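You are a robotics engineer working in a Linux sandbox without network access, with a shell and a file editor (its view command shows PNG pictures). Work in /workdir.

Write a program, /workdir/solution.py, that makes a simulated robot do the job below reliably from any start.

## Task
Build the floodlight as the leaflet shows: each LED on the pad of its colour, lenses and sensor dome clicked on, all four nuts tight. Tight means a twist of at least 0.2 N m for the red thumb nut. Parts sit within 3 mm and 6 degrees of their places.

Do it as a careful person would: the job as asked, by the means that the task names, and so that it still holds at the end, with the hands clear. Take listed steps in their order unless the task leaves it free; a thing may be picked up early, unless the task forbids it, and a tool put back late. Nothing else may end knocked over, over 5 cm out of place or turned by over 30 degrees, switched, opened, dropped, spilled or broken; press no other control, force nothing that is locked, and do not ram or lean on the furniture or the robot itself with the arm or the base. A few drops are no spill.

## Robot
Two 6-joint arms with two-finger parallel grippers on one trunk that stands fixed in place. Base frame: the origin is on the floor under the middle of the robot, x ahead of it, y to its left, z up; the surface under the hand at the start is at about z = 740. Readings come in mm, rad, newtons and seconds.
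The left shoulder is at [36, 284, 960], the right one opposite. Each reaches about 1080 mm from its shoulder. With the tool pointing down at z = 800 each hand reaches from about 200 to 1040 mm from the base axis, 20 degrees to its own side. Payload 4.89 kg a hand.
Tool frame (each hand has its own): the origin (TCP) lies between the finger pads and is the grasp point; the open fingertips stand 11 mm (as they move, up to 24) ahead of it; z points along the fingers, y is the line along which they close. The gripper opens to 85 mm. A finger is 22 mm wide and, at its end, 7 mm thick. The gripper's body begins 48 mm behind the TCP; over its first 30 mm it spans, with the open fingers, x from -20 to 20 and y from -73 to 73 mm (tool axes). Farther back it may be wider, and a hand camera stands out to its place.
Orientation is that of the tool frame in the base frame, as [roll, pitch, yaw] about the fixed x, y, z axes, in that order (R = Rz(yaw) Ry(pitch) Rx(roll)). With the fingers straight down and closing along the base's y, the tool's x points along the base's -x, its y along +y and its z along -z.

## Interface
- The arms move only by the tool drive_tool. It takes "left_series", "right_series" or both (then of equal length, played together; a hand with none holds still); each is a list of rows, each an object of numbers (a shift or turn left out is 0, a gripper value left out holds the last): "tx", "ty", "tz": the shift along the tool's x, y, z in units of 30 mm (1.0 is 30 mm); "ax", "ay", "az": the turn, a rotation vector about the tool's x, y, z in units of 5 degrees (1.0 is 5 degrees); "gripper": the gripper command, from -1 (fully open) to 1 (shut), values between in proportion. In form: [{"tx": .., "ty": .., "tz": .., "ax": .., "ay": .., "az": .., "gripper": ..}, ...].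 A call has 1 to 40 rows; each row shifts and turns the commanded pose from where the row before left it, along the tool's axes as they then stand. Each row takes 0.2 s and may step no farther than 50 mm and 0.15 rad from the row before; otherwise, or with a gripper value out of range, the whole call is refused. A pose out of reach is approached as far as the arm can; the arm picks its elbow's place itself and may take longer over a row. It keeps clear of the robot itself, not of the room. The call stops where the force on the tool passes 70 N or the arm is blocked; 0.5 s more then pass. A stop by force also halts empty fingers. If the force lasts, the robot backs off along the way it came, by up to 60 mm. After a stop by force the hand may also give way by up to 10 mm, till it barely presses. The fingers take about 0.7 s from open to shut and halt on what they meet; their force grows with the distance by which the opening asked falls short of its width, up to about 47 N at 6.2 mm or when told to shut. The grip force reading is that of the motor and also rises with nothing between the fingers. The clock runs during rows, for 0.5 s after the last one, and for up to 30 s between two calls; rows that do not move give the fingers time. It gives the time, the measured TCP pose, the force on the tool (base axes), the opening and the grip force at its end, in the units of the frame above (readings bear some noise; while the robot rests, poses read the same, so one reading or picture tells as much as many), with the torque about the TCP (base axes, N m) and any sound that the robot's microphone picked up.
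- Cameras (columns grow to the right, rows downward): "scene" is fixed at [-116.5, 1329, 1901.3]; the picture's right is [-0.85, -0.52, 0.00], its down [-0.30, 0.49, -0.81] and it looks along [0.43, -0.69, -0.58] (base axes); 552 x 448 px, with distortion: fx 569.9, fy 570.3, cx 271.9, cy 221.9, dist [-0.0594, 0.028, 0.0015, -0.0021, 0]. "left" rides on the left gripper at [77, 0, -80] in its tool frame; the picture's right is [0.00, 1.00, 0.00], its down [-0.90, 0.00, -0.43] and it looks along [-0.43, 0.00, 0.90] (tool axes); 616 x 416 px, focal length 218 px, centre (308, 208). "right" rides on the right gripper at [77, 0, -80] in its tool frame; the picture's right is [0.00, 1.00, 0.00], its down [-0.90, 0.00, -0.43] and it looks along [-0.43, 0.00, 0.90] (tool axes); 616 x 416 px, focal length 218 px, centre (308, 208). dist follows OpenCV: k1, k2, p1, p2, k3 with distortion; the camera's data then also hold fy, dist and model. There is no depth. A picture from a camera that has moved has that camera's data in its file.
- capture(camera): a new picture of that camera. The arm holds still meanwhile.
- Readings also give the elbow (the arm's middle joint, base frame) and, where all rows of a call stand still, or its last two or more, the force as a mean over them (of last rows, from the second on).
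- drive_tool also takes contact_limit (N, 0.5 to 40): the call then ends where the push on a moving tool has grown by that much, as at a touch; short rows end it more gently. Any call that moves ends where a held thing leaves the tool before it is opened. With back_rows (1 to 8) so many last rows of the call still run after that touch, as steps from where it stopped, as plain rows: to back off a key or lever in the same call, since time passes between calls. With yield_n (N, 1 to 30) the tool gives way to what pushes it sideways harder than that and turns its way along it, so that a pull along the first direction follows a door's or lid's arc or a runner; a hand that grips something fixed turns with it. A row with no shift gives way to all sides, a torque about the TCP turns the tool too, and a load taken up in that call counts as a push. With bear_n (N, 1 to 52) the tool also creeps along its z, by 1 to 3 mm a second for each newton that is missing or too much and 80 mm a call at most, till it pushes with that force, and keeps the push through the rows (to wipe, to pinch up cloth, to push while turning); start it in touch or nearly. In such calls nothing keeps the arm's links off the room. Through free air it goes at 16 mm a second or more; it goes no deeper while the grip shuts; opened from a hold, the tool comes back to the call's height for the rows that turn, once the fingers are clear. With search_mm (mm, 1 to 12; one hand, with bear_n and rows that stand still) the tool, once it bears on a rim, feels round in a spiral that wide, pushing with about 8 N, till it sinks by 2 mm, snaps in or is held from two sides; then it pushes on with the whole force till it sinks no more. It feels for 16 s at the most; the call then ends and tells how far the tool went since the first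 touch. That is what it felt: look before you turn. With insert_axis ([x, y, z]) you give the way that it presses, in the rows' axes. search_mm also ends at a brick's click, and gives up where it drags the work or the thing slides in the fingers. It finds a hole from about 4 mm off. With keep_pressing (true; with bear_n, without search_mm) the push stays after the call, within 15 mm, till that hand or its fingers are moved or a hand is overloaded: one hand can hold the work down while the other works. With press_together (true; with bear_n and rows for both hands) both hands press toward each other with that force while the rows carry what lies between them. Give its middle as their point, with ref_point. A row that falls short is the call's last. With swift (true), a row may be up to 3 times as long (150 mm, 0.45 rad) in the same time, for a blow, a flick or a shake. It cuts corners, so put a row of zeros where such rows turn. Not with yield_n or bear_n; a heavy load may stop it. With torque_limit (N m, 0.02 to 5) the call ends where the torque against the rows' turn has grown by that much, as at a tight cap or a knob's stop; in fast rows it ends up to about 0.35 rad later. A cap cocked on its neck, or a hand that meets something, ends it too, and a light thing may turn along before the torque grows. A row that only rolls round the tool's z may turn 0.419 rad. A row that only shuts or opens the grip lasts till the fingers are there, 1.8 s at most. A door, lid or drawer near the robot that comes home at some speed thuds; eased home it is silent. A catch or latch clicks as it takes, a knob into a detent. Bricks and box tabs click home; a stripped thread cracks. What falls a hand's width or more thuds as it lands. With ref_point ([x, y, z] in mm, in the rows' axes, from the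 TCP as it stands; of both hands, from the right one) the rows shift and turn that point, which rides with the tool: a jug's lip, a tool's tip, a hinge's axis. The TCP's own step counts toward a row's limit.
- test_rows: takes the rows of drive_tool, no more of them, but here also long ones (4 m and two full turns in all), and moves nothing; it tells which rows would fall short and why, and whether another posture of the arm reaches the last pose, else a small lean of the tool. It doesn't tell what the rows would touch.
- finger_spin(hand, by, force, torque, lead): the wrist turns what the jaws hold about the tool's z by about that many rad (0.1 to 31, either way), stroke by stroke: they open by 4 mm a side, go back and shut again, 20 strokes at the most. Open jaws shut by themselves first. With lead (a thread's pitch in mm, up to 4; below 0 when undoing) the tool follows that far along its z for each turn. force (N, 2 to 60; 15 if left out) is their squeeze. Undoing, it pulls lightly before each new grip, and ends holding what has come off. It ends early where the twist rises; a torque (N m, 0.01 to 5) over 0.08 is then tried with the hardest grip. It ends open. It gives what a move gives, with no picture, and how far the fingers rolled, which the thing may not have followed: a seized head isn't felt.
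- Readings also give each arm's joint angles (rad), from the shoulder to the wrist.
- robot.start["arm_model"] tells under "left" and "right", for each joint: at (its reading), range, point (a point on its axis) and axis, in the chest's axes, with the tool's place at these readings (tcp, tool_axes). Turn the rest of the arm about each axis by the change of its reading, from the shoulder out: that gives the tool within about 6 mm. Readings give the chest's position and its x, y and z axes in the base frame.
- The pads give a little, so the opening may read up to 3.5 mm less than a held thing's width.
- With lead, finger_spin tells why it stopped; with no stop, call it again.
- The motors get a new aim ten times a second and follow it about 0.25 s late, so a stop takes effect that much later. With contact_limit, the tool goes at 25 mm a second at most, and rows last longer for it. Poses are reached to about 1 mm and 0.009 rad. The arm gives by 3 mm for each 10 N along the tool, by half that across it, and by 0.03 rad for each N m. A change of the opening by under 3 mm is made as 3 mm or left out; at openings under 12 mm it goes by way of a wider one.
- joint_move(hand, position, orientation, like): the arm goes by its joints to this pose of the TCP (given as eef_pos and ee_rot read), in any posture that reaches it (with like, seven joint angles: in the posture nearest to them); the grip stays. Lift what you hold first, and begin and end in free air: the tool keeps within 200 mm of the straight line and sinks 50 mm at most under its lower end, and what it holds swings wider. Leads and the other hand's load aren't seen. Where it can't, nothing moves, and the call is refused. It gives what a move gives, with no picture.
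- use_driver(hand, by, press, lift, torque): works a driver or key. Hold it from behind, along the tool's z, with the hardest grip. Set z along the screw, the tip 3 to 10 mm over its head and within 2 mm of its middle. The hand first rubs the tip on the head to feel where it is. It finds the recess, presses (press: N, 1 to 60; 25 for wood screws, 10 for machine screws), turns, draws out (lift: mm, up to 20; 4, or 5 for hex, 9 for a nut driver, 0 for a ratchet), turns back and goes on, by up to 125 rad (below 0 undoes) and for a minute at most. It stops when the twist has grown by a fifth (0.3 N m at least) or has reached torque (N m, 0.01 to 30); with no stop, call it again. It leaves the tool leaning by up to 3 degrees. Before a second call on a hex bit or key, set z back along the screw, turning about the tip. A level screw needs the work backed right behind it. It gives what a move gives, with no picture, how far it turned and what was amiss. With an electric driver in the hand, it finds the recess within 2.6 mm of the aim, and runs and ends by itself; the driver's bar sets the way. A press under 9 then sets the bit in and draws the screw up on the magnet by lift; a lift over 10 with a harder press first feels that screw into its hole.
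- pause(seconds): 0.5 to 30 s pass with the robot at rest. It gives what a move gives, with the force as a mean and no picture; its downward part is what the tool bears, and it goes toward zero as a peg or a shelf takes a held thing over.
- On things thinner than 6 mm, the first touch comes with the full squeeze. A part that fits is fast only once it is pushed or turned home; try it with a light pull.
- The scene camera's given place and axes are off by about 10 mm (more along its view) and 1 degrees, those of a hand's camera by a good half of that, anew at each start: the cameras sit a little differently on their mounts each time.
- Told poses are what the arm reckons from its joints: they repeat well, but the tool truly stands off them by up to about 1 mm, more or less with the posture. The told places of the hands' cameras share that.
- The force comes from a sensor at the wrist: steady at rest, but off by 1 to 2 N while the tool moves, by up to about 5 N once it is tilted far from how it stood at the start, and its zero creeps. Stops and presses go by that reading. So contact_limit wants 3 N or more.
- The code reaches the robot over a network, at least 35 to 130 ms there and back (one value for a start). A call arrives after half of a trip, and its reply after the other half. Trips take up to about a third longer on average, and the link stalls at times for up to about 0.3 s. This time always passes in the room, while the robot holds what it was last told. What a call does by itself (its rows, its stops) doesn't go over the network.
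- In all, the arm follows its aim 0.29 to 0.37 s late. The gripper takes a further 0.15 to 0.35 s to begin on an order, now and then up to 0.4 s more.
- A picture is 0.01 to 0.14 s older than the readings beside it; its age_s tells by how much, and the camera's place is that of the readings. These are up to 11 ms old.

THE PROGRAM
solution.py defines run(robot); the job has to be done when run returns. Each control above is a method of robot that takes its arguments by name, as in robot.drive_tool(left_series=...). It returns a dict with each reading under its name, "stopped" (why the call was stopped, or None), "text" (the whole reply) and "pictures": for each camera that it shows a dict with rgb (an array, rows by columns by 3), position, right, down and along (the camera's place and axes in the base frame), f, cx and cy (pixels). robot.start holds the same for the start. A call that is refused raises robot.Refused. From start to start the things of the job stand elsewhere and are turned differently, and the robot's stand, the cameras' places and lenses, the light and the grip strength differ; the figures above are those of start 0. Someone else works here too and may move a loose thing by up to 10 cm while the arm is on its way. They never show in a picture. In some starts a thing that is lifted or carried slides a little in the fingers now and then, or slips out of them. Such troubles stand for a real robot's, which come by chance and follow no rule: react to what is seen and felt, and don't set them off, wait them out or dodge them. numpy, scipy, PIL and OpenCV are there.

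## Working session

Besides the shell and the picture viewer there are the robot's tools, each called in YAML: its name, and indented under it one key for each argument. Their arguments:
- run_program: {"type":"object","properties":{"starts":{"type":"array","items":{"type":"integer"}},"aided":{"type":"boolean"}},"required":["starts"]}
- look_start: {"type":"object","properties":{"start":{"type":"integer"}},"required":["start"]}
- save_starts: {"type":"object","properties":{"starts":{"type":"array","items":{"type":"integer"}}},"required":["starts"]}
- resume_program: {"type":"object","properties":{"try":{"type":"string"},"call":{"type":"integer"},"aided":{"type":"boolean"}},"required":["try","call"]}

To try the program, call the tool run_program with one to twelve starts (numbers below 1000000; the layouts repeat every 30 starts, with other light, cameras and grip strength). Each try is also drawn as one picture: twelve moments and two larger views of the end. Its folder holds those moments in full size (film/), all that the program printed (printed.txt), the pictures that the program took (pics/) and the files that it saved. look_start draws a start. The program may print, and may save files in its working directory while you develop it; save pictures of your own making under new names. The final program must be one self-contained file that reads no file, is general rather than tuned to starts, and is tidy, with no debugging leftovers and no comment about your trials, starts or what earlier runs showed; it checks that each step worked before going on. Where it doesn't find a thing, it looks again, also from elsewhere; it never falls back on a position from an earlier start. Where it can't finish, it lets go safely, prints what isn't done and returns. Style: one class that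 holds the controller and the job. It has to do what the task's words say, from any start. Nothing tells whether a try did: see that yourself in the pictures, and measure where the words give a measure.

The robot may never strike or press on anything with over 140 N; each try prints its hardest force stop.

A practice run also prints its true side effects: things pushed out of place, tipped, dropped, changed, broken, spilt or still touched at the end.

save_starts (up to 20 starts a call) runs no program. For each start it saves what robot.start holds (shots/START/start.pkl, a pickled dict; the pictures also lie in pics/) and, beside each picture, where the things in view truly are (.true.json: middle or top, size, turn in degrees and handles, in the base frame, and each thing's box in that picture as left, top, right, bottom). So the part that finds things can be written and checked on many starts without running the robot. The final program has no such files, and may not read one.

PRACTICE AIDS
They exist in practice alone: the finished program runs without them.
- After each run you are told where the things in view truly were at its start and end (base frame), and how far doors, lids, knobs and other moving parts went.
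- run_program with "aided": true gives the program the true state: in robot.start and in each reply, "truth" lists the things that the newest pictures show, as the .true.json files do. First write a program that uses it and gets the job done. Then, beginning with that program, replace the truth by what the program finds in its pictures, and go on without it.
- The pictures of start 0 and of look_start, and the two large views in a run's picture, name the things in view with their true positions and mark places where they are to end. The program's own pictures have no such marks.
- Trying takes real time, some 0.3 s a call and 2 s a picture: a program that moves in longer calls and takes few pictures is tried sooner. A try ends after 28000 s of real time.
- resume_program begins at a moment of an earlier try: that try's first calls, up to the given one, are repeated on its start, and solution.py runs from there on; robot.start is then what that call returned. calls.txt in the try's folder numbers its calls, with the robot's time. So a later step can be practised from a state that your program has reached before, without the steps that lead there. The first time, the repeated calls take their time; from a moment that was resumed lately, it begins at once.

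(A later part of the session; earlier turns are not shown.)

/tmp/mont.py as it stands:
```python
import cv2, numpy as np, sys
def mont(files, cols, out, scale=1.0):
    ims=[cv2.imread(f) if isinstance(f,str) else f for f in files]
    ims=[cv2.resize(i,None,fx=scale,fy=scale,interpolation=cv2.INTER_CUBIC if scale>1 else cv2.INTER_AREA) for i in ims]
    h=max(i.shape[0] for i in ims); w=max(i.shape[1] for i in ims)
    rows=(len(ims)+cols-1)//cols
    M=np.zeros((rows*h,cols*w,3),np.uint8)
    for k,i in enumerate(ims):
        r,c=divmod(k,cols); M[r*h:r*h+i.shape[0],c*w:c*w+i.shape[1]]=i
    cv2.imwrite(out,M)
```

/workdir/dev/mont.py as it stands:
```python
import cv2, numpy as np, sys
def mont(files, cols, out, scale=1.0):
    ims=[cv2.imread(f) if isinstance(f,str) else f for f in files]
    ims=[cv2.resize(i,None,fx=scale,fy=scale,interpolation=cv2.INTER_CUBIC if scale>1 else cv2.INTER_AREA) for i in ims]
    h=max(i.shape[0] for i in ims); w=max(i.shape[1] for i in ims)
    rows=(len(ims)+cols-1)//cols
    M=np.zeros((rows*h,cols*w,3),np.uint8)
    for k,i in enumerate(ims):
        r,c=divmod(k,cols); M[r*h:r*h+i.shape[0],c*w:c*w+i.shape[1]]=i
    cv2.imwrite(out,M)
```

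View /workdir/dev/m.png

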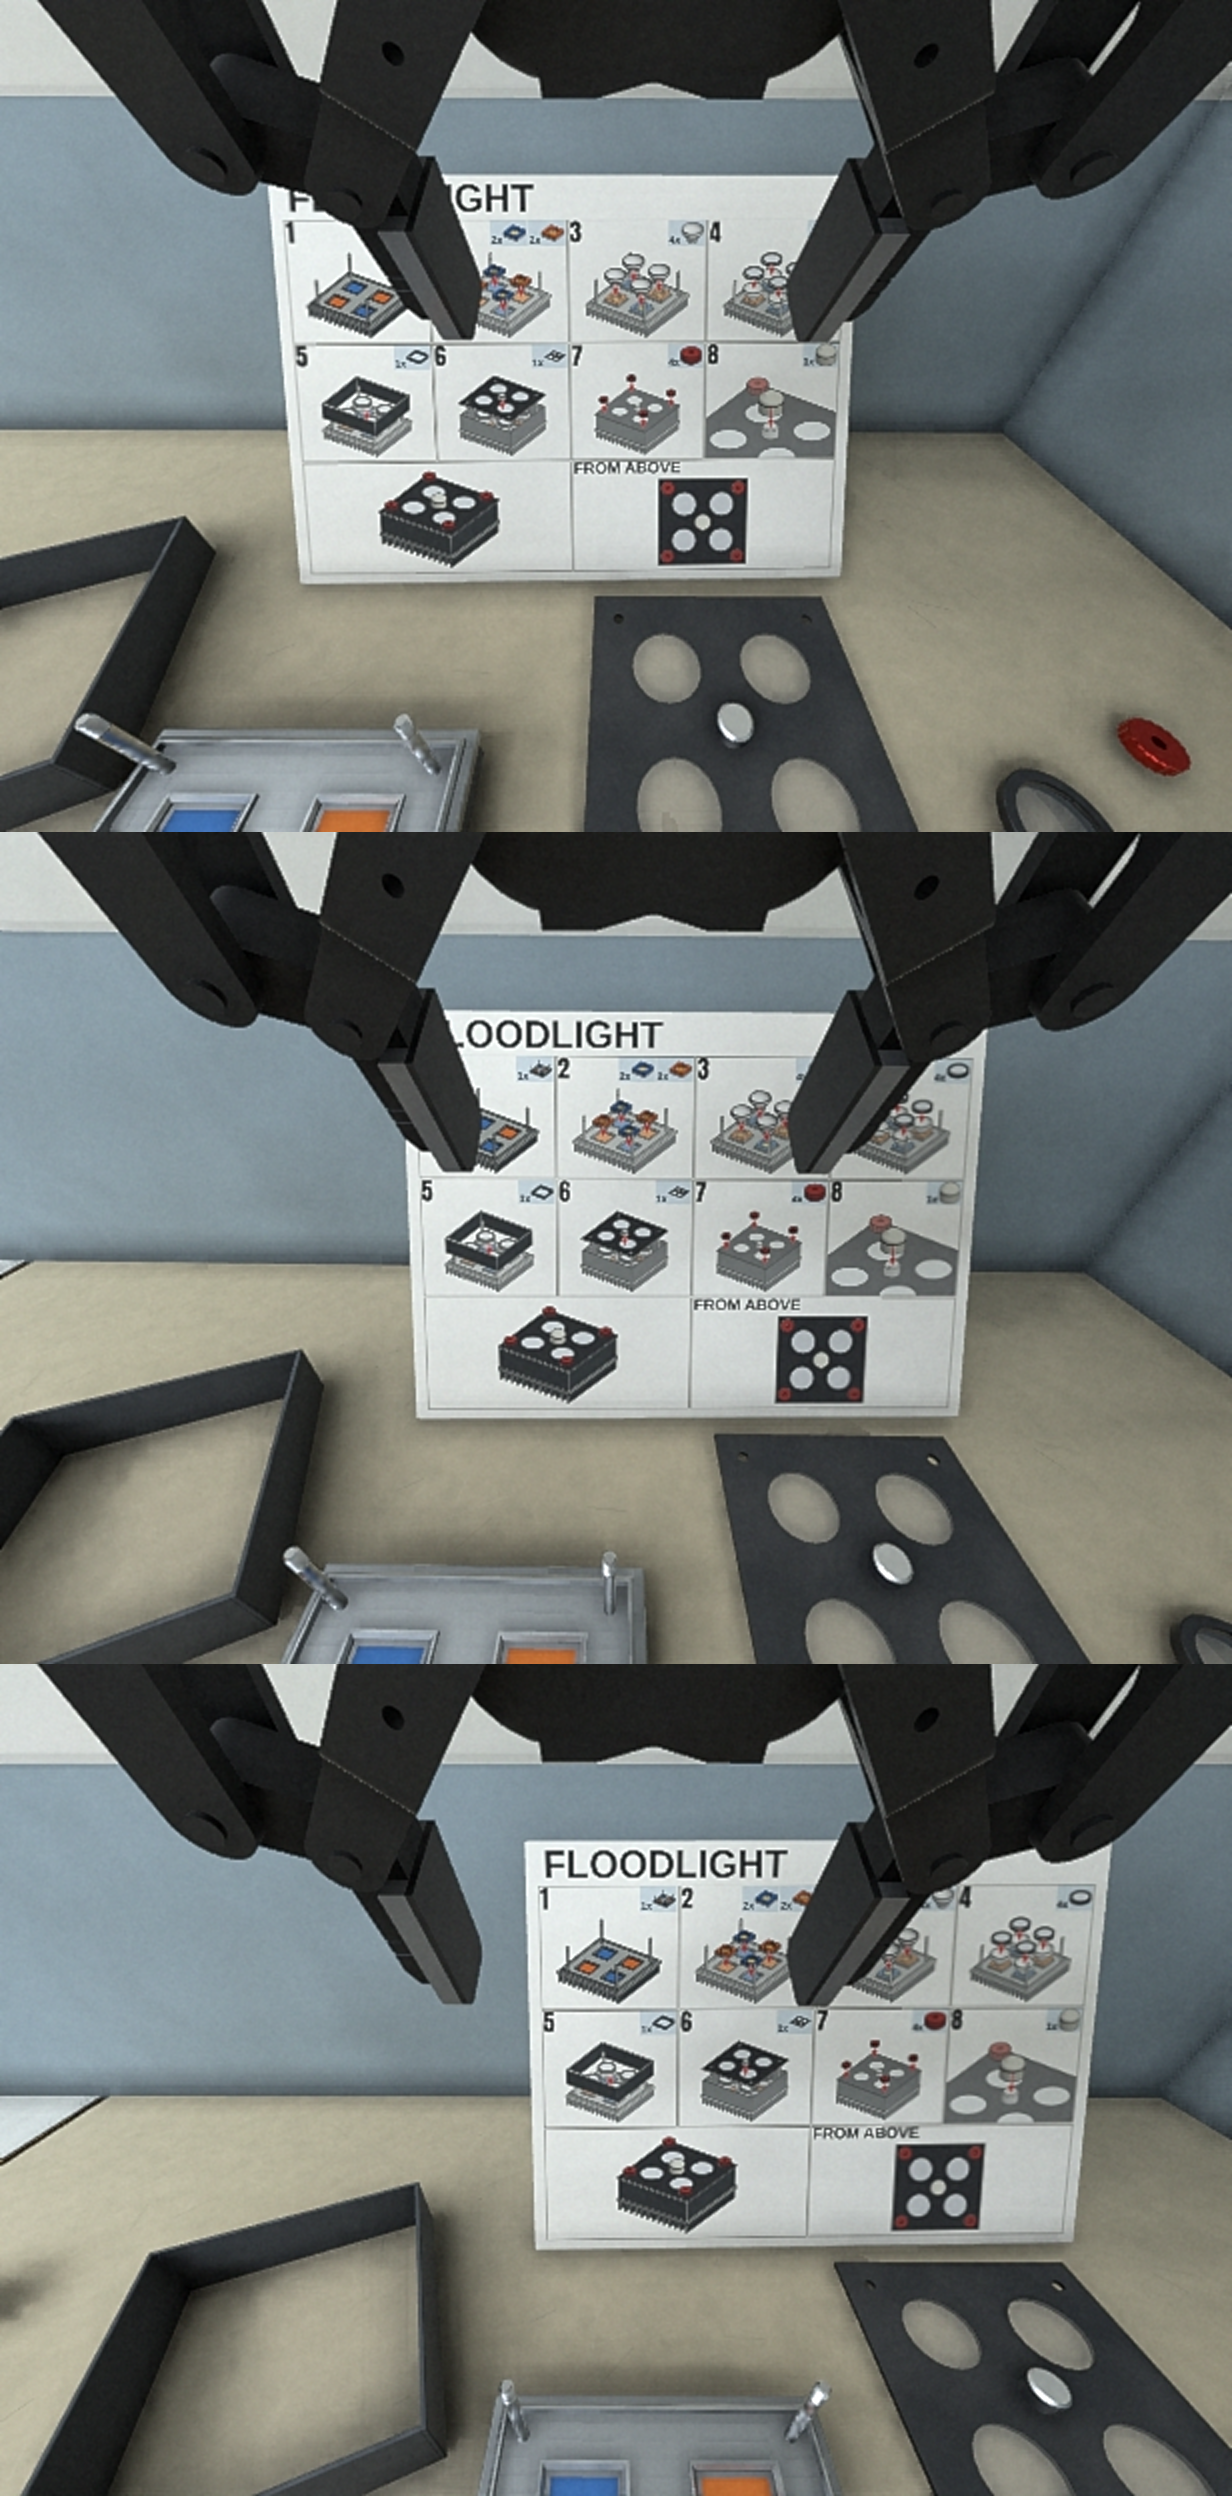

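```bash
cd /workdir/dev; python3 - <<'E'
import pickle,numpy as np,cv2
from mont import *
L=pickle.load(open('../runs/004_start0/log.pkl','rb'))
r=L[0][2]; print(r.keys(), r['text']); print({k:v for k,v in r['pictures']['right'].items() if k!='rgb'})
mont([L[i][2]['pictures'][L[i][1]]['rgb'][:,:,::-1] for i in (0,1,9,16,18,19)],3,'m.png')
E
grep -v '^cap' ../runs/004_start0/printed.txt | head -24 | cut -c1-150
```

```text
dict_keys(['stopped', 'text', 'taken', 'pictures']) taken
{'position': array([658.2,  -1.3, 981.5]), 'right': array([2.e-04, 1.e+00, 7.e-04]), 'down': array([ 9.025e-01, -4.000e-04,  4.306e-01]), 'along': array([ 4.306e-01,  5.000e-04, -9.025e-01]), 'f': 217.5, 'cx': 308.0, 'cy': 208.0, 'age_s': 0.014}
move left [ 450  420 1050] -> [ 450.3  420.7 1049.8] err [ 0.3  0.7 -0.2] F [0.1, -0.4, 0.1] None t 2.1 []
move right [735.   0. 900.] -> [ 7.345e+02 -4.000e-01  9.007e+02] err [-0.5 -0.4  0.7] F [-0.2, -0.1, -0.4] None t 4.5 []
move right [735.   0. 900.] -> [ 7.356e+02 -1.000e-01  8.997e+02] err [ 0.6 -0.1 -0.3] F [0.3, 0.0, 0.0] None t 7.7 []
move right [735.   0. 900.] -> [7.351e+02 4.000e-01 8.997e+02] err [ 0.1  0.4 -0.3] F [-0.1, -0.2, -0.2] None t 10.8 []
move right [735.   0. 900.] -> [734.6   0.  899.6] err [-0.4  0.  -0.4] F [-0.1, 0.2, -0.3] None t 14.1 []
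move right [735.   0. 960.] -> [7.345e+02 1.000e-01 9.593e+02] err [-0.5  0.1 -0.7] F [-0.3, 0.2, -0.4] None t 16.4 []
move right [735.   0. 960.] -> [7.347e+02 1.000e-01 9.611e+02] err [-0.3  0.1  1.1] F [0.2, 0.2, -0.3] None t 20.6 []
move right [735.   0. 960.] -> [734.5  -0.  960.4] err [-0.5 -0.   0.4] F [0.0, 0.2, -0.1] None t 25.0 []
move right [735.   0. 960.] -> [ 7.353e+02 -5.000e-01  9.598e+02] err [ 0.3 -0.5 -0.2] F [-0.5, 0.0, 0.0] None t 29.2 []
move right [735.   0. 885.] -> [7.350e+02 3.000e-01 8.847e+02] err [ 0.   0.3 -0.3] F [0.0, -0.3, 0.0] None t 31.7 []
move right [735.   0. 885.] -> [ 7.354e+02 -3.000e-01  8.849e+02] err [ 0.4 -0.3 -0.1] F [-0.1, 0.1, 0.2] None t 34.7 []
move right [735.   0. 885.] -> [7.351e+02 2.000e-01 8.848e+02] err [ 0.1  0.2 -0.2] F [0.7, 0.4, 0.3] None t 37.9 []
move right [735.   0. 885.] -> [7.351e+02 2.000e-01 8.848e+02] err [ 0.1  0.2 -0.2] F [-0.5, 0.2, -0.2] None t 41.1 []
move right [795.  60. 900.] -> [794.7  60.3 900.2] err [-0.3  0.3  0.2] F [0.3, 0.4, -0.3] None t 43.6 []
move right [795. -60. 900.] -> [795.4 -60.7 899.4] err [ 0.4 -0.7 -0.6] F [0.6, 0.7, 0.2] None t 46.1 []
move right [695. -70. 900.] -> [694.4 -69.7 900.3] err [-0.6  0.3  0.3] F [0.2, 0.3, 0.1] None t 48.7 []
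move right [695.  70. 900.] -> [695.3  69.9 900.7] err [ 0.3 -0.1  0.7] F [0.3, 0.4, 0.1] None t 51.5 []
move right [755.   0. 900.] -> [750.4   5.1 900.3] err [-4.6  5.1  0.3] F [-0.3, 0.0, 0.5] None t 54.6 []
move right [675.   0. 900.] -> [6.749e+02 5.000e-01 9.001e+02] err [-0.1  0.5  0.1] F [1.1, 0.5, 0.1] None t 58.0 []
move right [605.   0. 900.] -> [ 6.044e+02 -1.000e-01  8.993e+02] err [-0.6 -0.1 -0.7] F [0.2, 0.6, -0.6] None t 60.6 []
move right [605.   0. 870.] -> [ 6.052e+02 -3.000e-01  8.701e+02] err [ 0.2 -0.3  0.1] F [0.4, 0.1, 0.0] None t 62.8 []
move right [605.   0. 950.] -> [6.050e+02 6.000e-01 9.504e+02] err [0.  0.6 0.4] F [0.0, 0.7, -0.1] None t 66.2 []
move right [ 450 -420 1050] -> [ 449.9 -419.6 1051.3] err [-0.1  0.4  1.3] F [0.4, 0.6, 0.3] None t 69.1 []
move left [735.   0. 900.] -> [7.351e+02 8.000e-01 9.014e+02] err [0.1 0.8 1.4] F [0.1, -0.1, -0.1] None t 73.2 []
```

View /workdir/dev/m.png

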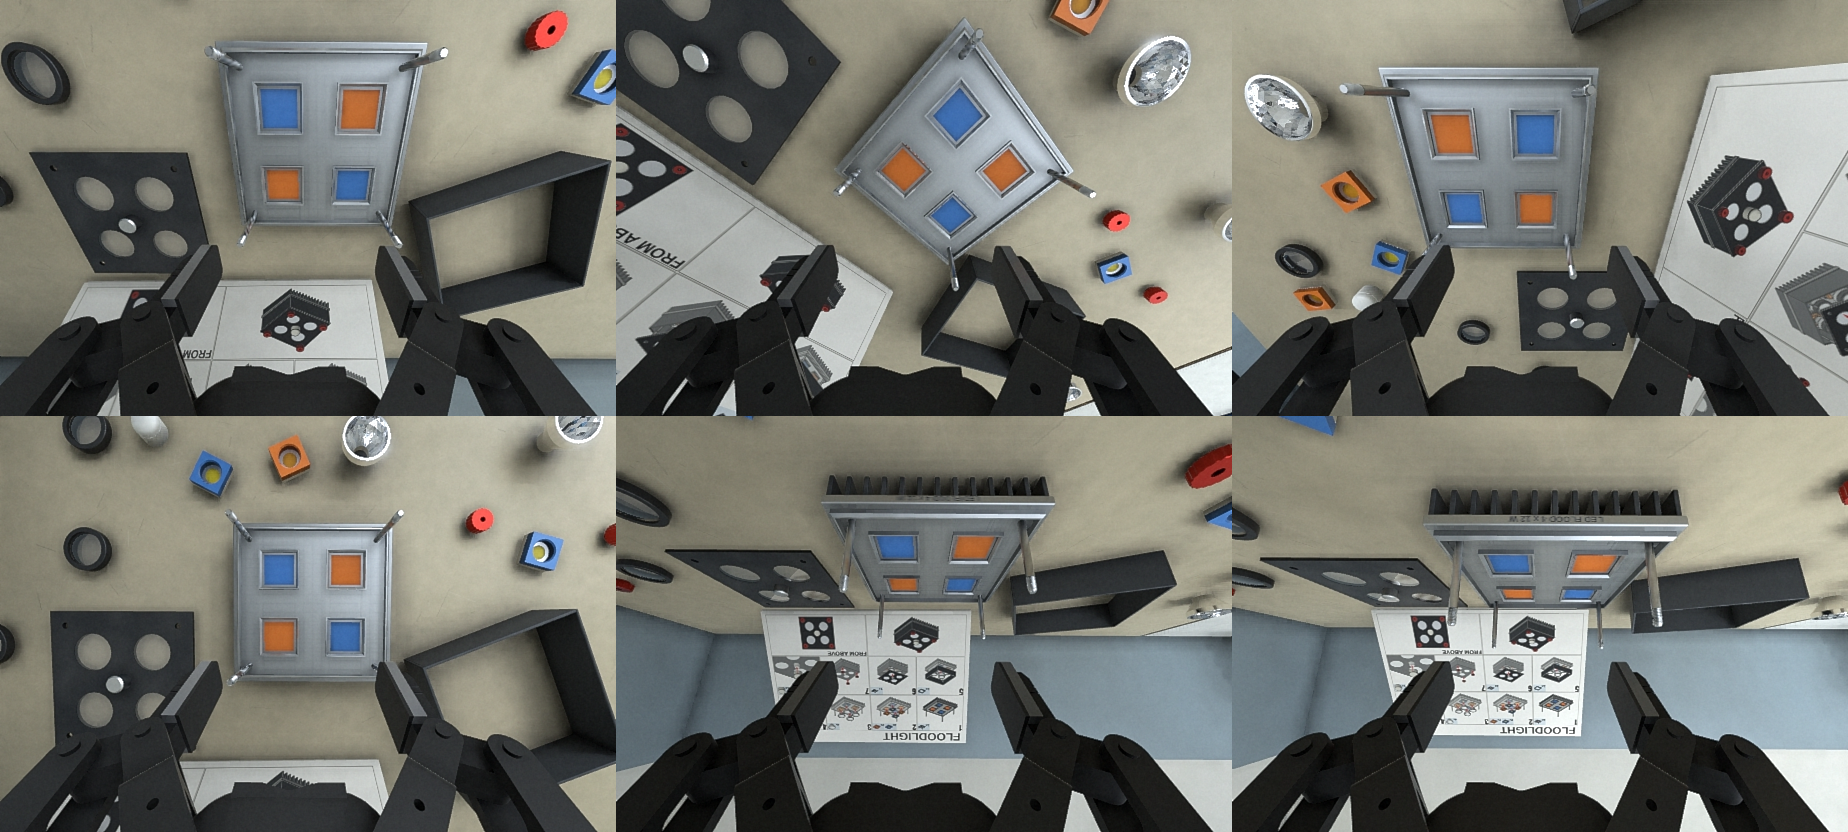

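```bash
cd /workdir/dev; cat > geo.py <<'E'
import pickle,numpy as np,cv2
from scipy.spatial.transform import Rotation as Rot
from scipy.optimize import least_squares
from scipy.ndimage import map_coordinates
from mont import *
np.set_printoptions(suppress=True,linewidth=200,precision=3)
def camRP(c):
    C=np.array([c['right'],c['down'],c['along']],float).T
    U,_,V=np.linalg.svd(C); return U@V,np.array(c['position'],float)
def corr(c,d):
    R,p=camRP(c); return R@Rot.from_rotvec(d[3:6]).as_matrix(), p+R@d[:3]
def proj(c,d,P):
    R,p=corr(c,d); q=(np.atleast_2d(P)-p)@R
    return q[:,:2]/q[:,2:]*c['f']+[c['cx'],c['cy']]
def back(c,d,uv,z):
    R,p=corr(c,d); uv=np.atleast_2d(uv); r=np.c_[(uv-[c['cx'],c['cy']])/c['f'],np.ones(len(uv))]@R.T
    return p+r*((z-p[2])/r[:,2])[:,None]
def rect(c,d,cen,z,half,res=0.25):
    n=int(2*half/res); g=(np.arange(n)-(n-1)/2)*res
    Y,X=np.meshgrid(cen[1]-g,cen[0]-g)
    uv=proj(c,d,np.c_[X.ravel(),Y.ravel(),np.full(X.size,z)]).astype(np.float32).reshape(n,n,2)
    return cv2.remap(c['rgb'],uv[...,0],uv[...,1],cv2.INTER_CUBIC)
E
python3 - <<'E'
from geo import *
L=pickle.load(open('../runs/004_start0/log.pkl','rb'))
import re
mv=[l for l in open('../runs/004_start0/printed.txt')]
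C0=np.array([[0,1,0],[-0.9025,0,-0.4307],[-0.4307,0,0.9025]]).T
for i,(tag,h,r) in enumerate(L):
    R,p=camRP(r['pictures'][h]); T=R@C0.T
    print(i,h,p-T@[77,0,-80],Rot.from_matrix(T@np.diag([-1,1,-1])).as_euler('xyz',degrees=True))
E
```

```text
0 right [735.193  -1.26  901.493] [ 0.038  0.005 -0.01 ]
1 right [736.044  -0.424 900.217] [ 0.07  -0.013 44.944]
2 right [735.921   0.618 900.417] [ 0.085 -0.013 89.971]
3 right [735.034   0.806 900.036] [  0.088  -0.027 130.15 ]
4 right [735.1     0.559 959.871] [ -0.036   0.021 130.159]
5 right [735.159  -0.078 961.39 ] [-0.059  0.007 45.042]
6 right [734.339  -0.778 960.654] [  0.352  -0.114 -44.86 ]
7 right [734.579  -0.203 960.29 ] [  -0.103   -0.067 -129.957]
8 right [734.283   0.685 885.497] [  -0.103   -0.072 -129.949]
9 right [734.937  -0.697 885.493] [ -0.069  -0.069 -90.124]
10 right [734.794  -0.388 885.127] [ -0.041  -0.095 -45.007]
11 right [735.401  -0.117 885.293] [ 0.006 -0.144  0.055]
12 right [794.686  59.797 901.079] [ 0.002 -0.133  0.07 ]
13 right [795.463 -60.899 899.777] [-0.075  0.241  0.079]
14 right [695.068 -70.086 900.772] [-0.005  0.095  0.089]
15 right [695.372  69.474 900.559] [ 0.076 -0.267  0.051]
16 right [750.459   4.491 900.   ] [-0.076 23.695 -0.006]
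17 right [675.17    0.031 900.832] [  0.354 -22.654   0.189]
18 right [604.336  -0.699 899.993] [ -0.042 -46.091  -0.021]
19 right [605.149  -0.677 870.697] [  0.153 -51.468  -0.151]
20 left [735.754   2.231 899.955] [-0.008  0.033  0.031]
21 left [734.49    1.257 900.268] [-0.005  0.023 44.725]
22 left [733.894   0.846 899.248] [ 0.04   0.038 90.186]
23 left [732.892   0.384 900.045] [  0.065   0.041 129.884]
24 left [732.44    0.029 959.854] [  0.087   0.034 130.393]
25 left [734.239   2.162 959.941] [-0.027 -0.105 45.25 ]
26 left [736.855   0.616 960.035] [ -0.023  -0.175 -45.148]
27 left [735.181  -1.693 959.461] [  -0.054    0.103 -130.155]
28 left [735.643  -2.173 884.917] [  -0.149    0.062 -129.667]
29 left [736.616  -1.302 884.918] [  0.04    0.285 -90.03 ]
30 left [737.079   0.219 884.349] [  0.222  -0.185 -45.178]
31 left [736.368   1.396 884.472] [-0.175  0.095  0.104]
32 left [795.868  62.053 899.872] [-0.168  0.095  0.139]
33 left [796.082 -58.603 898.882] [ 0.448 -0.059  0.128]
34 left [696.275 -68.283 900.565] [-0.004 -0.197  0.165]
35 left [696.187  71.738 899.198] [-0.227  0.151 -0.332]
36 left [752.75    6.082 898.971] [ 0.287 24.193  0.278]
37 left [676.348   1.538 900.472] [ -0.206 -22.621   0.07 ]
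38 left [606.235   1.645 899.906] [ -0.331 -45.943   0.52 ]
```

```bash
cd /workdir/dev; python3 - <<'E'
from geo import *
ims=[]
for s in range(30):
    st=pickle.load(open(f'/workdir/shots/{s}/start.pkl','rb'))
    res=4.0
    xs=np.arange(1200,250,-res); ys=np.arange(640,-640,-res)
    Y,X=np.meshgrid(ys,xs); P=np.c_[X.ravel(),Y.ravel(),np.full(X.size,760.)]
    c=st['pictures']['scene']; R,p=camRP(c)
    q=(P-p)@R; K=np.array([[c['f'],0,c['cx']],[0,c['fy'],c['cy']],[0,0,1]])
    uv=cv2.projectPoints(q,np.zeros(3),np.zeros(3),K,np.array(c['dist'],float))[0].reshape(X.shape+(2,)).astype(np.float32)
    im=cv2.remap(c['rgb'],uv[...,0],uv[...,1],cv2.INTER_LINEAR)
    for h in ('left','right'):
        c=st['pictures'][h]; uv=proj(c,np.zeros(6),P).reshape(X.shape+(2,)).astype(np.float32)
        u,v=uv[...,0],uv[...,1]
        ok=(u>0)&(u<615)&(v>0)&((v<243)|((u>228)&(u<372)&(v<360)))
        if h=='right': ok&=(Y<0)|~okl
        okl=ok
        im[ok]=cv2.remap(c['rgb'],u,v,cv2.INTER_LINEAR)[ok]
    im=np.ascontiguousarray(im[:,:,::-1])
    for sy in (420,-420): cv2.circle(im,(int((640-sy)/res),int((1200-60)/res)),int(920/res),(0,255,0),1)
    cv2.putText(im,str(s),(5,15),0,0.6,(0,255,255),2)
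    ims.append(im)
    m=st['arm_model']; print(s,m['left']['point'][0],m['right']['point'][0],st['chest position'],end=';')
mont(ims,6,'m.png')
E
```

```text
0 [60.0, 420.0, 0.0] [60.0, -420.0, 0.0] [-0.1, 0.2, 959.9];1 [60.0, 420.0, 0.0] [60.0, -420.0, 0.0] [0.1, 0.2, 959.9];2 [60.0, 420.0, 0.0] [60.0, -420.0, 0.0] [-0.2, 0.0, 959.9];3 [60.0, 420.0, 0.0] [60.0, -420.0, 0.0] [-0.1, -0.0, 960.0];4 [60.0, 420.0, 0.0] [60.0, -420.0, 0.0] [-0.1, 0.0, 960.1];5 [60.0, 420.0, 0.0] [60.0, -420.0, 0.0] [0.1, 0.1, 959.9];6 [60.0, 420.0, 0.0] [60.0, -420.0, 0.0] [0.1, -0.1, 960.0];7 [60.0, 420.0, 0.0] [60.0, -420.0, 0.0] [0.1, 0.0, 960.0];8 [60.0, 420.0, 0.0] [60.0, -420.0, 0.0] [-0.2, 0.0, 960.1];9 [60.0, 420.0, 0.0] [60.0, -420.0, 0.0] [-0.2, 0.1, 960.1];10 [60.0, 420.0, 0.0] [60.0, -420.0, 0.0] [0.2, 0.0, 960.0];11 [60.0, 420.0, 0.0] [60.0, -420.0, 0.0] [-0.1, -0.1, 960.0];12 [60.0, 420.0, 0.0] [60.0, -420.0, 0.0] [0.1, -0.2, 959.9];13 [60.0, 420.0, 0.0] [60.0, -420.0, 0.0] [-0.1, 0.0, 959.8];14 [60.0, 420.0, 0.0] [60.0, -420.0, 0.0] [0.1, -0.1, 960.0];15 [60.0, 420.0, 0.0] [60.0, -420.0, 0.0] [0.0, -0.1, 960.1];16 [60.0, 420.0, 0.0] [60.0, -420.0, 0.0] [0.0, -0.3, 960.1];17 [60.0, 420.0, 0.0] [60.0, -420.0, 0.0] [0.0, 0.0, 959.8];18 [60.0, 420.0, 0.0] [60.0, -420.0, 0.0] [-0.0, 0.0, 960.2];19 [60.0, 420.0, 0.0] [60.0, -420.0, 0.0] [-0.1, 0.1, 960.0];20 [60.0, 420.0, 0.0] [60.0, -420.0, 0.0] [0.0, 0.0, 960.0];21 [60.0, 420.0, 0.0] [60.0, -420.0, 0.0] [0.0, -0.1, 960.0];22 [60.0, 420.0, 0.0] [60.0, -420.0, 0.0] [0.2, 0.1, 959.9];23 [60.0, 420.0, 0.0] [60.0, -420.0, 0.0] [-0.2, 0.1, 960.1];24 [60.0, 420.0, 0.0] [60.0, -420.0, 0.0] [-0.1, 0.1, 959.9];25 [60.0, 420.0, 0.0] [60.0, -420.0, 0.0] [-0.0, -0.1, 960.1];26 [60.0, 420.0, 0.0] [60.0, -420.0, 0.0] [0.3, 0.1, 960.0];27 [60.0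, 420.0, 0.0] [60.0, -420.0, 0.0] [-0.1, -0.2, 960.1];28 [60.0, 420.0, 0.0] [60.0, -420.0, 0.0] [-0.2, 0.1, 960.0];29 [60.0, 420.0, 0.0] [60.0, -420.0, 0.0] [-0.2, -0.1, 960.2];
```

View /workdir/dev/m.png

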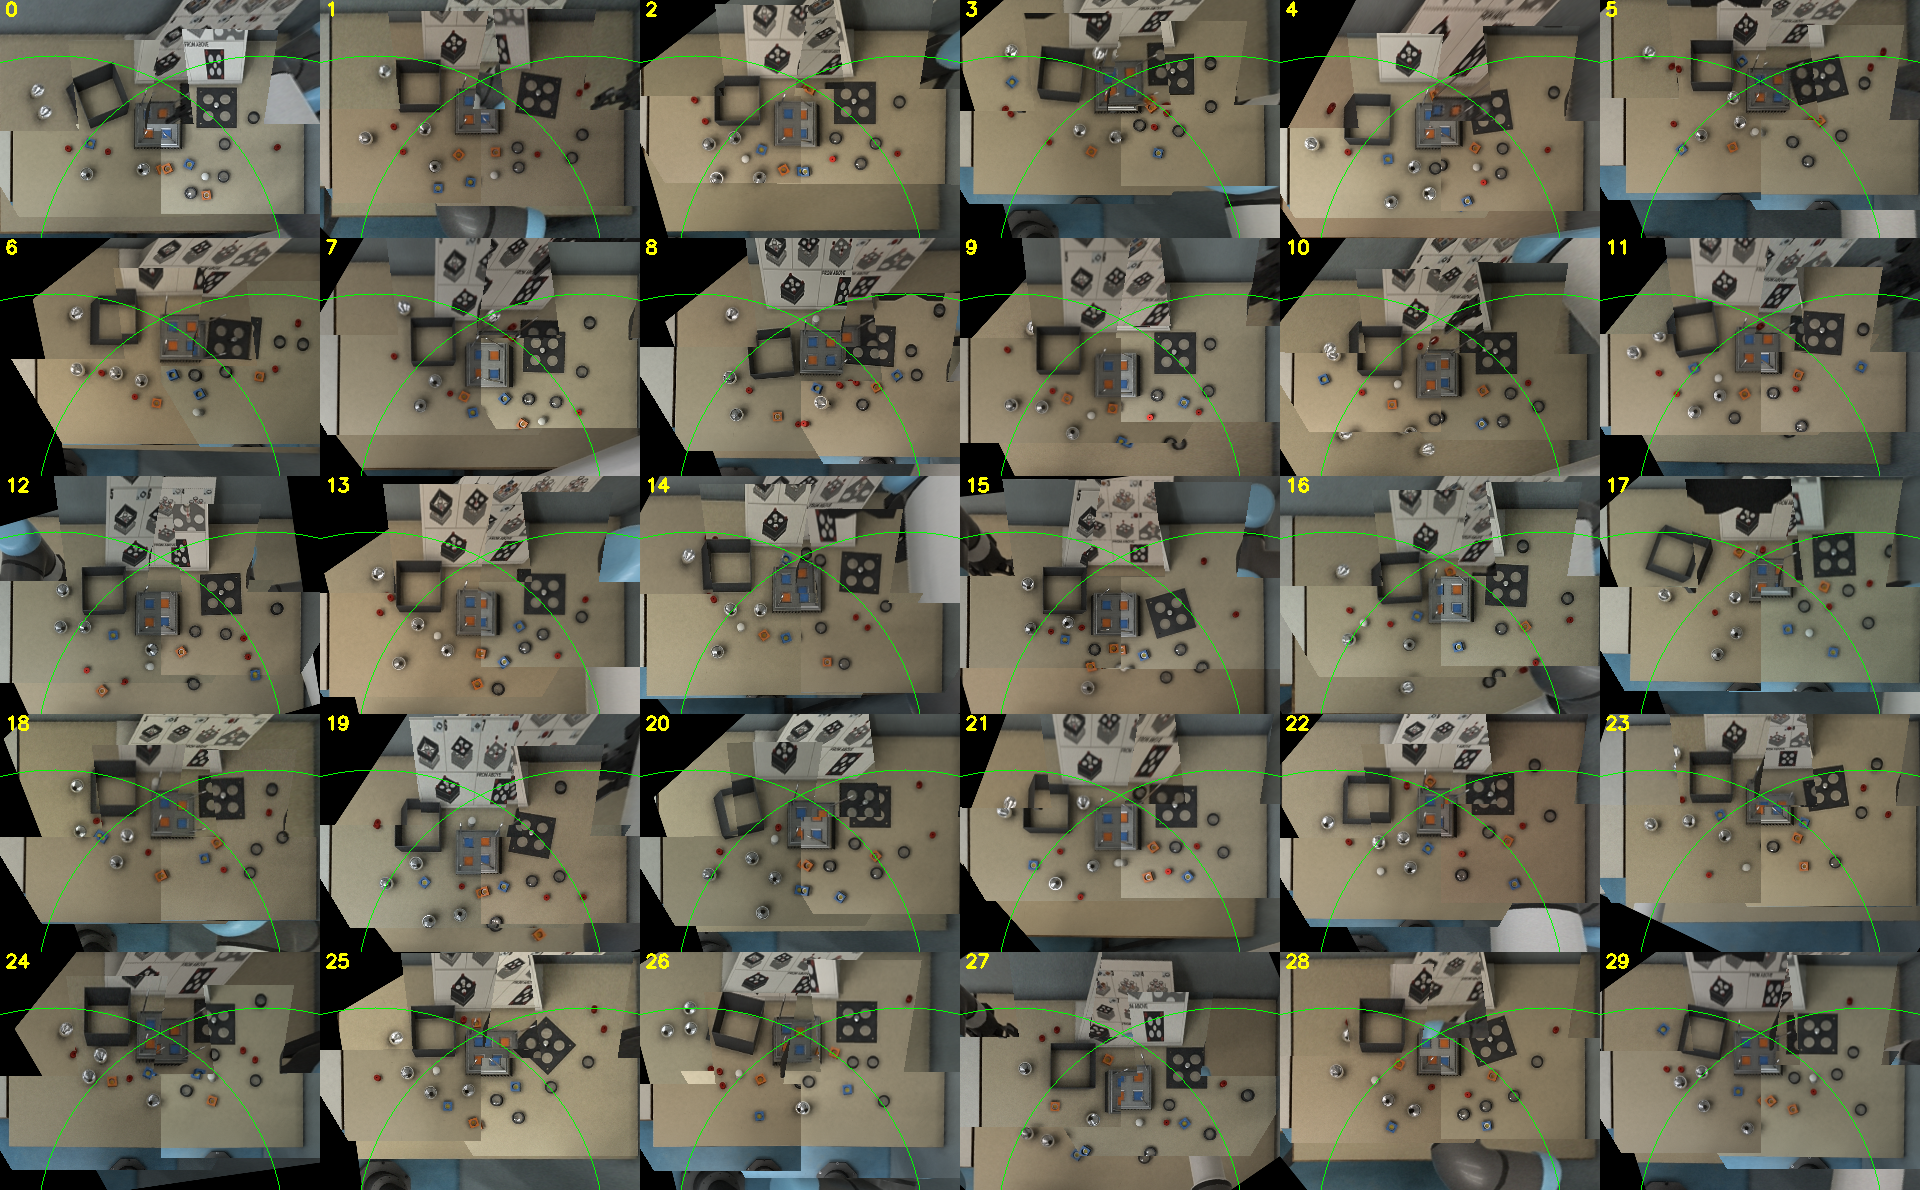

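```bash
cd /workdir/dev; cat > cal0.py <<'E'
from geo import *
L=pickle.load(open('../runs/004_start0/log.pkl','rb'))
def padcent(c,d,P0,z):
    out=[]
    for k,P in enumerate(P0):
        res=0.25; half=27
        im=rect(c,d,P,z,half,res).astype(float)
        uv=proj(c,d,[P[0],P[1],z])[0]
        if not(25<uv[0]<590 and 25<uv[1]<235): continue
        s=(im[...,0]-im[...,2]); 
        s=s*np.sign(s[90:126,90:126].mean())
        hi=np.median(s[90:126,90:126]); lo=np.median(s[:8])
        m=(s>(hi+lo)/2).astype(np.uint8)
        n,lab,st,ce=cv2.connectedComponentsWithStats(m); j=lab[108,108]
        if j==0: continue
        x=P[0]+half-(ce[j][1]+.5)*res; y=P[1]+half-(ce[j][0]+.5)*res
        out.append((k,proj(c,d,[x,y,z])[0],np.sqrt(st[j,4])*res))
    return out
D={}
for h in ('right','left'):
    C=[r['pictures'][h] for t,hh,r in L if hh==h][:18]
    d=np.zeros(6); P0=np.array([[705+a*35,8+b*35] for a in (-1,1) for b in (-1,1)],float); z=765
    for it in range(3):
        obs=[padcent(c,d,P0,z) for c in C]
        def f(v):
            P=np.c_[v[6:14].reshape(4,2),np.full(4,v[14])]
            return np.concatenate([proj(c,v[:6],P[k])[0]-uv for c,o in zip(C,obs) for k,uv,_ in o])
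        s=least_squares(f,np.r_[d,P0.ravel(),z],loss='soft_l1',f_scale=0.3,x_scale='jac')
        d=s.x[:6]; P0=s.x[6:14].reshape(4,2); z=s.x[14]
    print(h,d[:3],np.degrees(d[3:]),P0.ravel(),z,np.sqrt(np.mean(s.fun**2)))
    i=0
    for o in obs:
        print('  ',s.fun[i:i+2*len(o)].round(1),np.round([a[2] for a in o],1)); i+=2*len(o)
    D[h]=d
pickle.dump(D,open('D0.pkl','wb'))
c=L[11][2]['pictures']['right']
cv2.imwrite('m.png',rect(c,D['right'],P0.mean(0),z,100,0.2)[:,:,::-1])
E
python3 cal0.py
```

```text
right [ 5.202  1.135 -2.452] [-0.567  0.233 -0.283] [664.304 -21.435 664.307  50.45  736.133 -21.424 736.216  50.486] 770.0210290096227 0.13463931393812045
   [ 0.   0.   0.1 -0.1  0.   0.1  0.2 -0.1] [31.3 31.2 31.2 31.2]
   [-0.   0.2 -0.1  0.1 -0.1  0.2  0.   0.1] [31.1 30.9 31.3 31.1]
   [-0.1  0.  -0.  -0.1  0.1  0.1  0.  -0. ] [30.7 30.7 31.2 30.6]
   [ 0.2  0.   0.2  0.1  0.3 -0. ] [30.7 31.  30.3]
   [-0.   0.2  0.   0.1  0.1  0.2  0.   0.2] [30.5 30.1 30.8 30.2]
   [ 0.   0.   0.   0.   0.  -0.1 -0.   0. ] [30.9 30.8 31.1 30.7]
   [ 0.1 -0.2  0.2 -0.3  0.2 -0.1  0.2 -0.1] [31.2 31.1 31.2 31.1]
   [ 0.2  0.1  0.1 -0.1  0.2 -0.   0.1 -0.2] [31.  30.7 31.2 30.7]
   [ 0.1  0.   0.1  0.1  0.1 -0. ] [31.  31.3 31.1]
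   [-0.2 -0.1 -0.2 -0.3 -0.1 -0.2 -0.2 -0.4] [31.3 31.1 31.4 31.3]
   [-0.   0.1  0.2  0.   0.1  0.1  0.2  0.1] [31.4 31.2 31.3 31.3]
   [-0.2 -0.1 -0.1  0.  -0.1 -0.  -0.1 -0.1] [31.4 31.1 31.2 31.3]
   [-0.1 -0.1 -0.  -0. ] [31.5 31.3]
   [-0.2 -0.   0.   0.2 -0.1  0.2] [30.9 31.3 31. ]
   [ 0.1  0.  -0.1 -0.1  0.1  0.  -0.2 -0. ] [31.2 31.2 31.5 31.5]
   [-0.3  0.3 -0.1  0.1 -0.2  0.5  0.   0.1] [31.4 31.6 31.4 31.6]
   [ 0.1 -0.1 -0.1  0.   0.1 -0.1 -0.2 -0.1] [31.2 31.  31.3 31. ]
   [ 0.   0.1 -0.1 -0.1 -0.  -0.1 -0.1 -0.1] [31.6 31.5 31.5 31. ]
left [-6.812  1.093 -0.58 ] [-0.294  0.832  0.065] [664.445 -21.182 664.375  50.716 736.362 -21.151 736.285  50.838] 770.1454719384299 0.1252589653193642
   [-0.2 -0.  -0.3  0.1 -0.2  0.1 -0.2  0.1] [31.5 31.3 31.3 31.5]
   [0.1 0.2 0.1 0.1 0.1 0.2 0.1 0.1] [31.1 30.9 31.1 31.2]
   [-0.   0.1  0.   0.   0.   0.1  0.1  0.1] [30.9 30.5 31.2 30.7]
   [0.  0.1 0.1 0.1 0.1 0.2] [30.9 31.  30.6]
   [-0.1 -0.1  0.1  0.1 -0.  -0.1 -0.  -0.1] [30.7 30.5 30.9 30.5]
   [ 0.1 -0.1  0.1 -0.1 -0.  -0.1  0.1 -0.1] [30.9 30.7 31.1 31. ]
   [-0.  0.  0.  0. -0.  0. -0. -0.] [31.2 31.  31.2 31.1]
   [0.2 0.1 0.  0.1 0.2 0.1 0.2 0. ] [30.9 30.7 31.1 31. ]
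   [-0.3 -0.  -0.1  0.  -0.2 -0.2] [31.1 31.3 31.3]
   [ 0.2 -0.2  0.1 -0.4  0.2 -0.3  0.  -0.2] [31.3 31.1 31.2 31.2]
   [-0.   0.3 -0.   0.2  0.1  0.2  0.1  0.2] [31.4 31.2 31.3 31.4]
   [ 0.  -0.  -0.  -0.2  0.1 -0.1  0.  -0.2] [31.4 31.2 31.6 31.5]
   [-0.2 -0.1 -0.1  0.1] [31.3 31.3]
   [ 0.  -0.  -0.1 -0.1] [31.3 31.1]
   [ 0.1  0.2 -0.2  0.2  0.   0.1 -0.1 -0.2] [31.3 31.2 31.5 31.5]
   [-0.  -0.3  0.1  0.1  0.1  0.1 -0.   0.2] [31.4 31.  31.5 31.2]
   [-0.1 -0.  -0.  -0.   0.  -0.2 -0.  -0.1] [31.  30.8 31.4 30.9]
   [ 0.  -0.1 -0.  -0.  -0.1 -0.2 -0.  -0.1] [31.3 31.5 31.6 31.8]
```

View /workdir/dev/m.png

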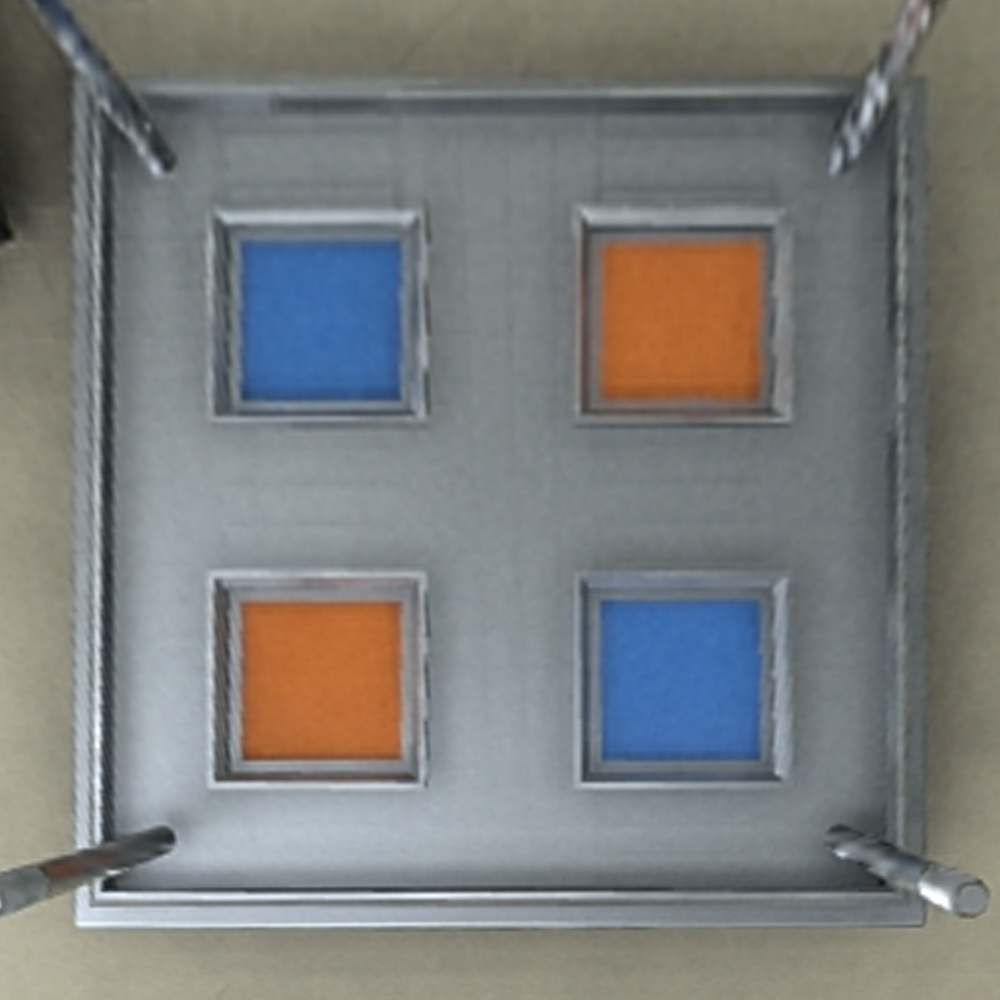

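```bash
cd /workdir/dev; cat >> geo.py <<'E'
def vrect(c,d,axis,zr,half,res=0.2):
    """vertical plane through the axis point, facing the camera"""
    R,p=corr(c,d); n=np.array([axis[0]-p[0],axis[1]-p[1]]); n/=np.linalg.norm(n); t=np.array([n[1],-n[0]])
    a=np.arange(-half,half,res)+res/2; z=np.arange(zr[1],zr[0],-res)-res/2
    A,Z=np.meshgrid(a,z); P=np.c_[axis[0]+A.ravel()*t[0],axis[1]+A.ravel()*t[1],Z.ravel()]
    uv=proj(c,d,P).astype(np.float32).reshape(A.shape+(2,))
    im=cv2.remap(c['rgb'],uv[...,0],uv[...,1],cv2.INTER_CUBIC)
    for zz in range(int(np.ceil(zr[0]/5))*5,int(zr[1]),5):
        v=int((zr[1]-zz)/res); cv2.line(im,(0,v),(14 if zz%10==0 else 7,v),(255,255,0),1)
        if zz%10==0: cv2.putText(im,str(zz),(15,v+4),0,0.35,(255,255,0),1)
    for aa in range(-int(half//5)*5,int(half)+1,5):
        u=int((aa+half)/res); cv2.line(im,(u,0),(u,12 if aa==0 else 6),(255,255,0),1)
    return im[:,:,::-1]
def grid(im,half,res,step=5):
    im=np.ascontiguousarray(im)
    for aa in np.arange(-int(half//step)*step,half+.1,step):
        u=int((aa+half)/res); l=14 if aa==0 else 7
        cv2.line(im,(u,0),(u,l),(255,255,0),1); cv2.line(im,(0,u),(l,u),(255,255,0),1)
    return im[:,:,::-1]
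E
python3 - <<'E'
from geo import *
L=pickle.load(open('../runs/004_start0/log.pkl','rb')); D=pickle.load(open('D0.pkl','rb'))
B=np.array([700.25,14.5])
ims=[]
for i in (19,18):
  c=L[i][2]['pictures']['right']
  for s in ((-68,-68),(-68,68)):
    ims.append(vrect(c,D['right'],B+s,(735,850),25,0.2))
a=np.hstack(ims)
ims=[]
for i,s in ((11,(-68,-68)),(11,(-68,68)),(9,(68,68)),(10,(-68,68)),(2,(-68,-68))):
  c=L[i][2]['pictures']['right']
  ims.append(grid(rect(c,D['right'],B+s,838,10,0.1),10,0.1,2))
cv2.imwrite('m.png',np.vstack([a,np.hstack(ims)]))
E
```

```text
(no output)
```

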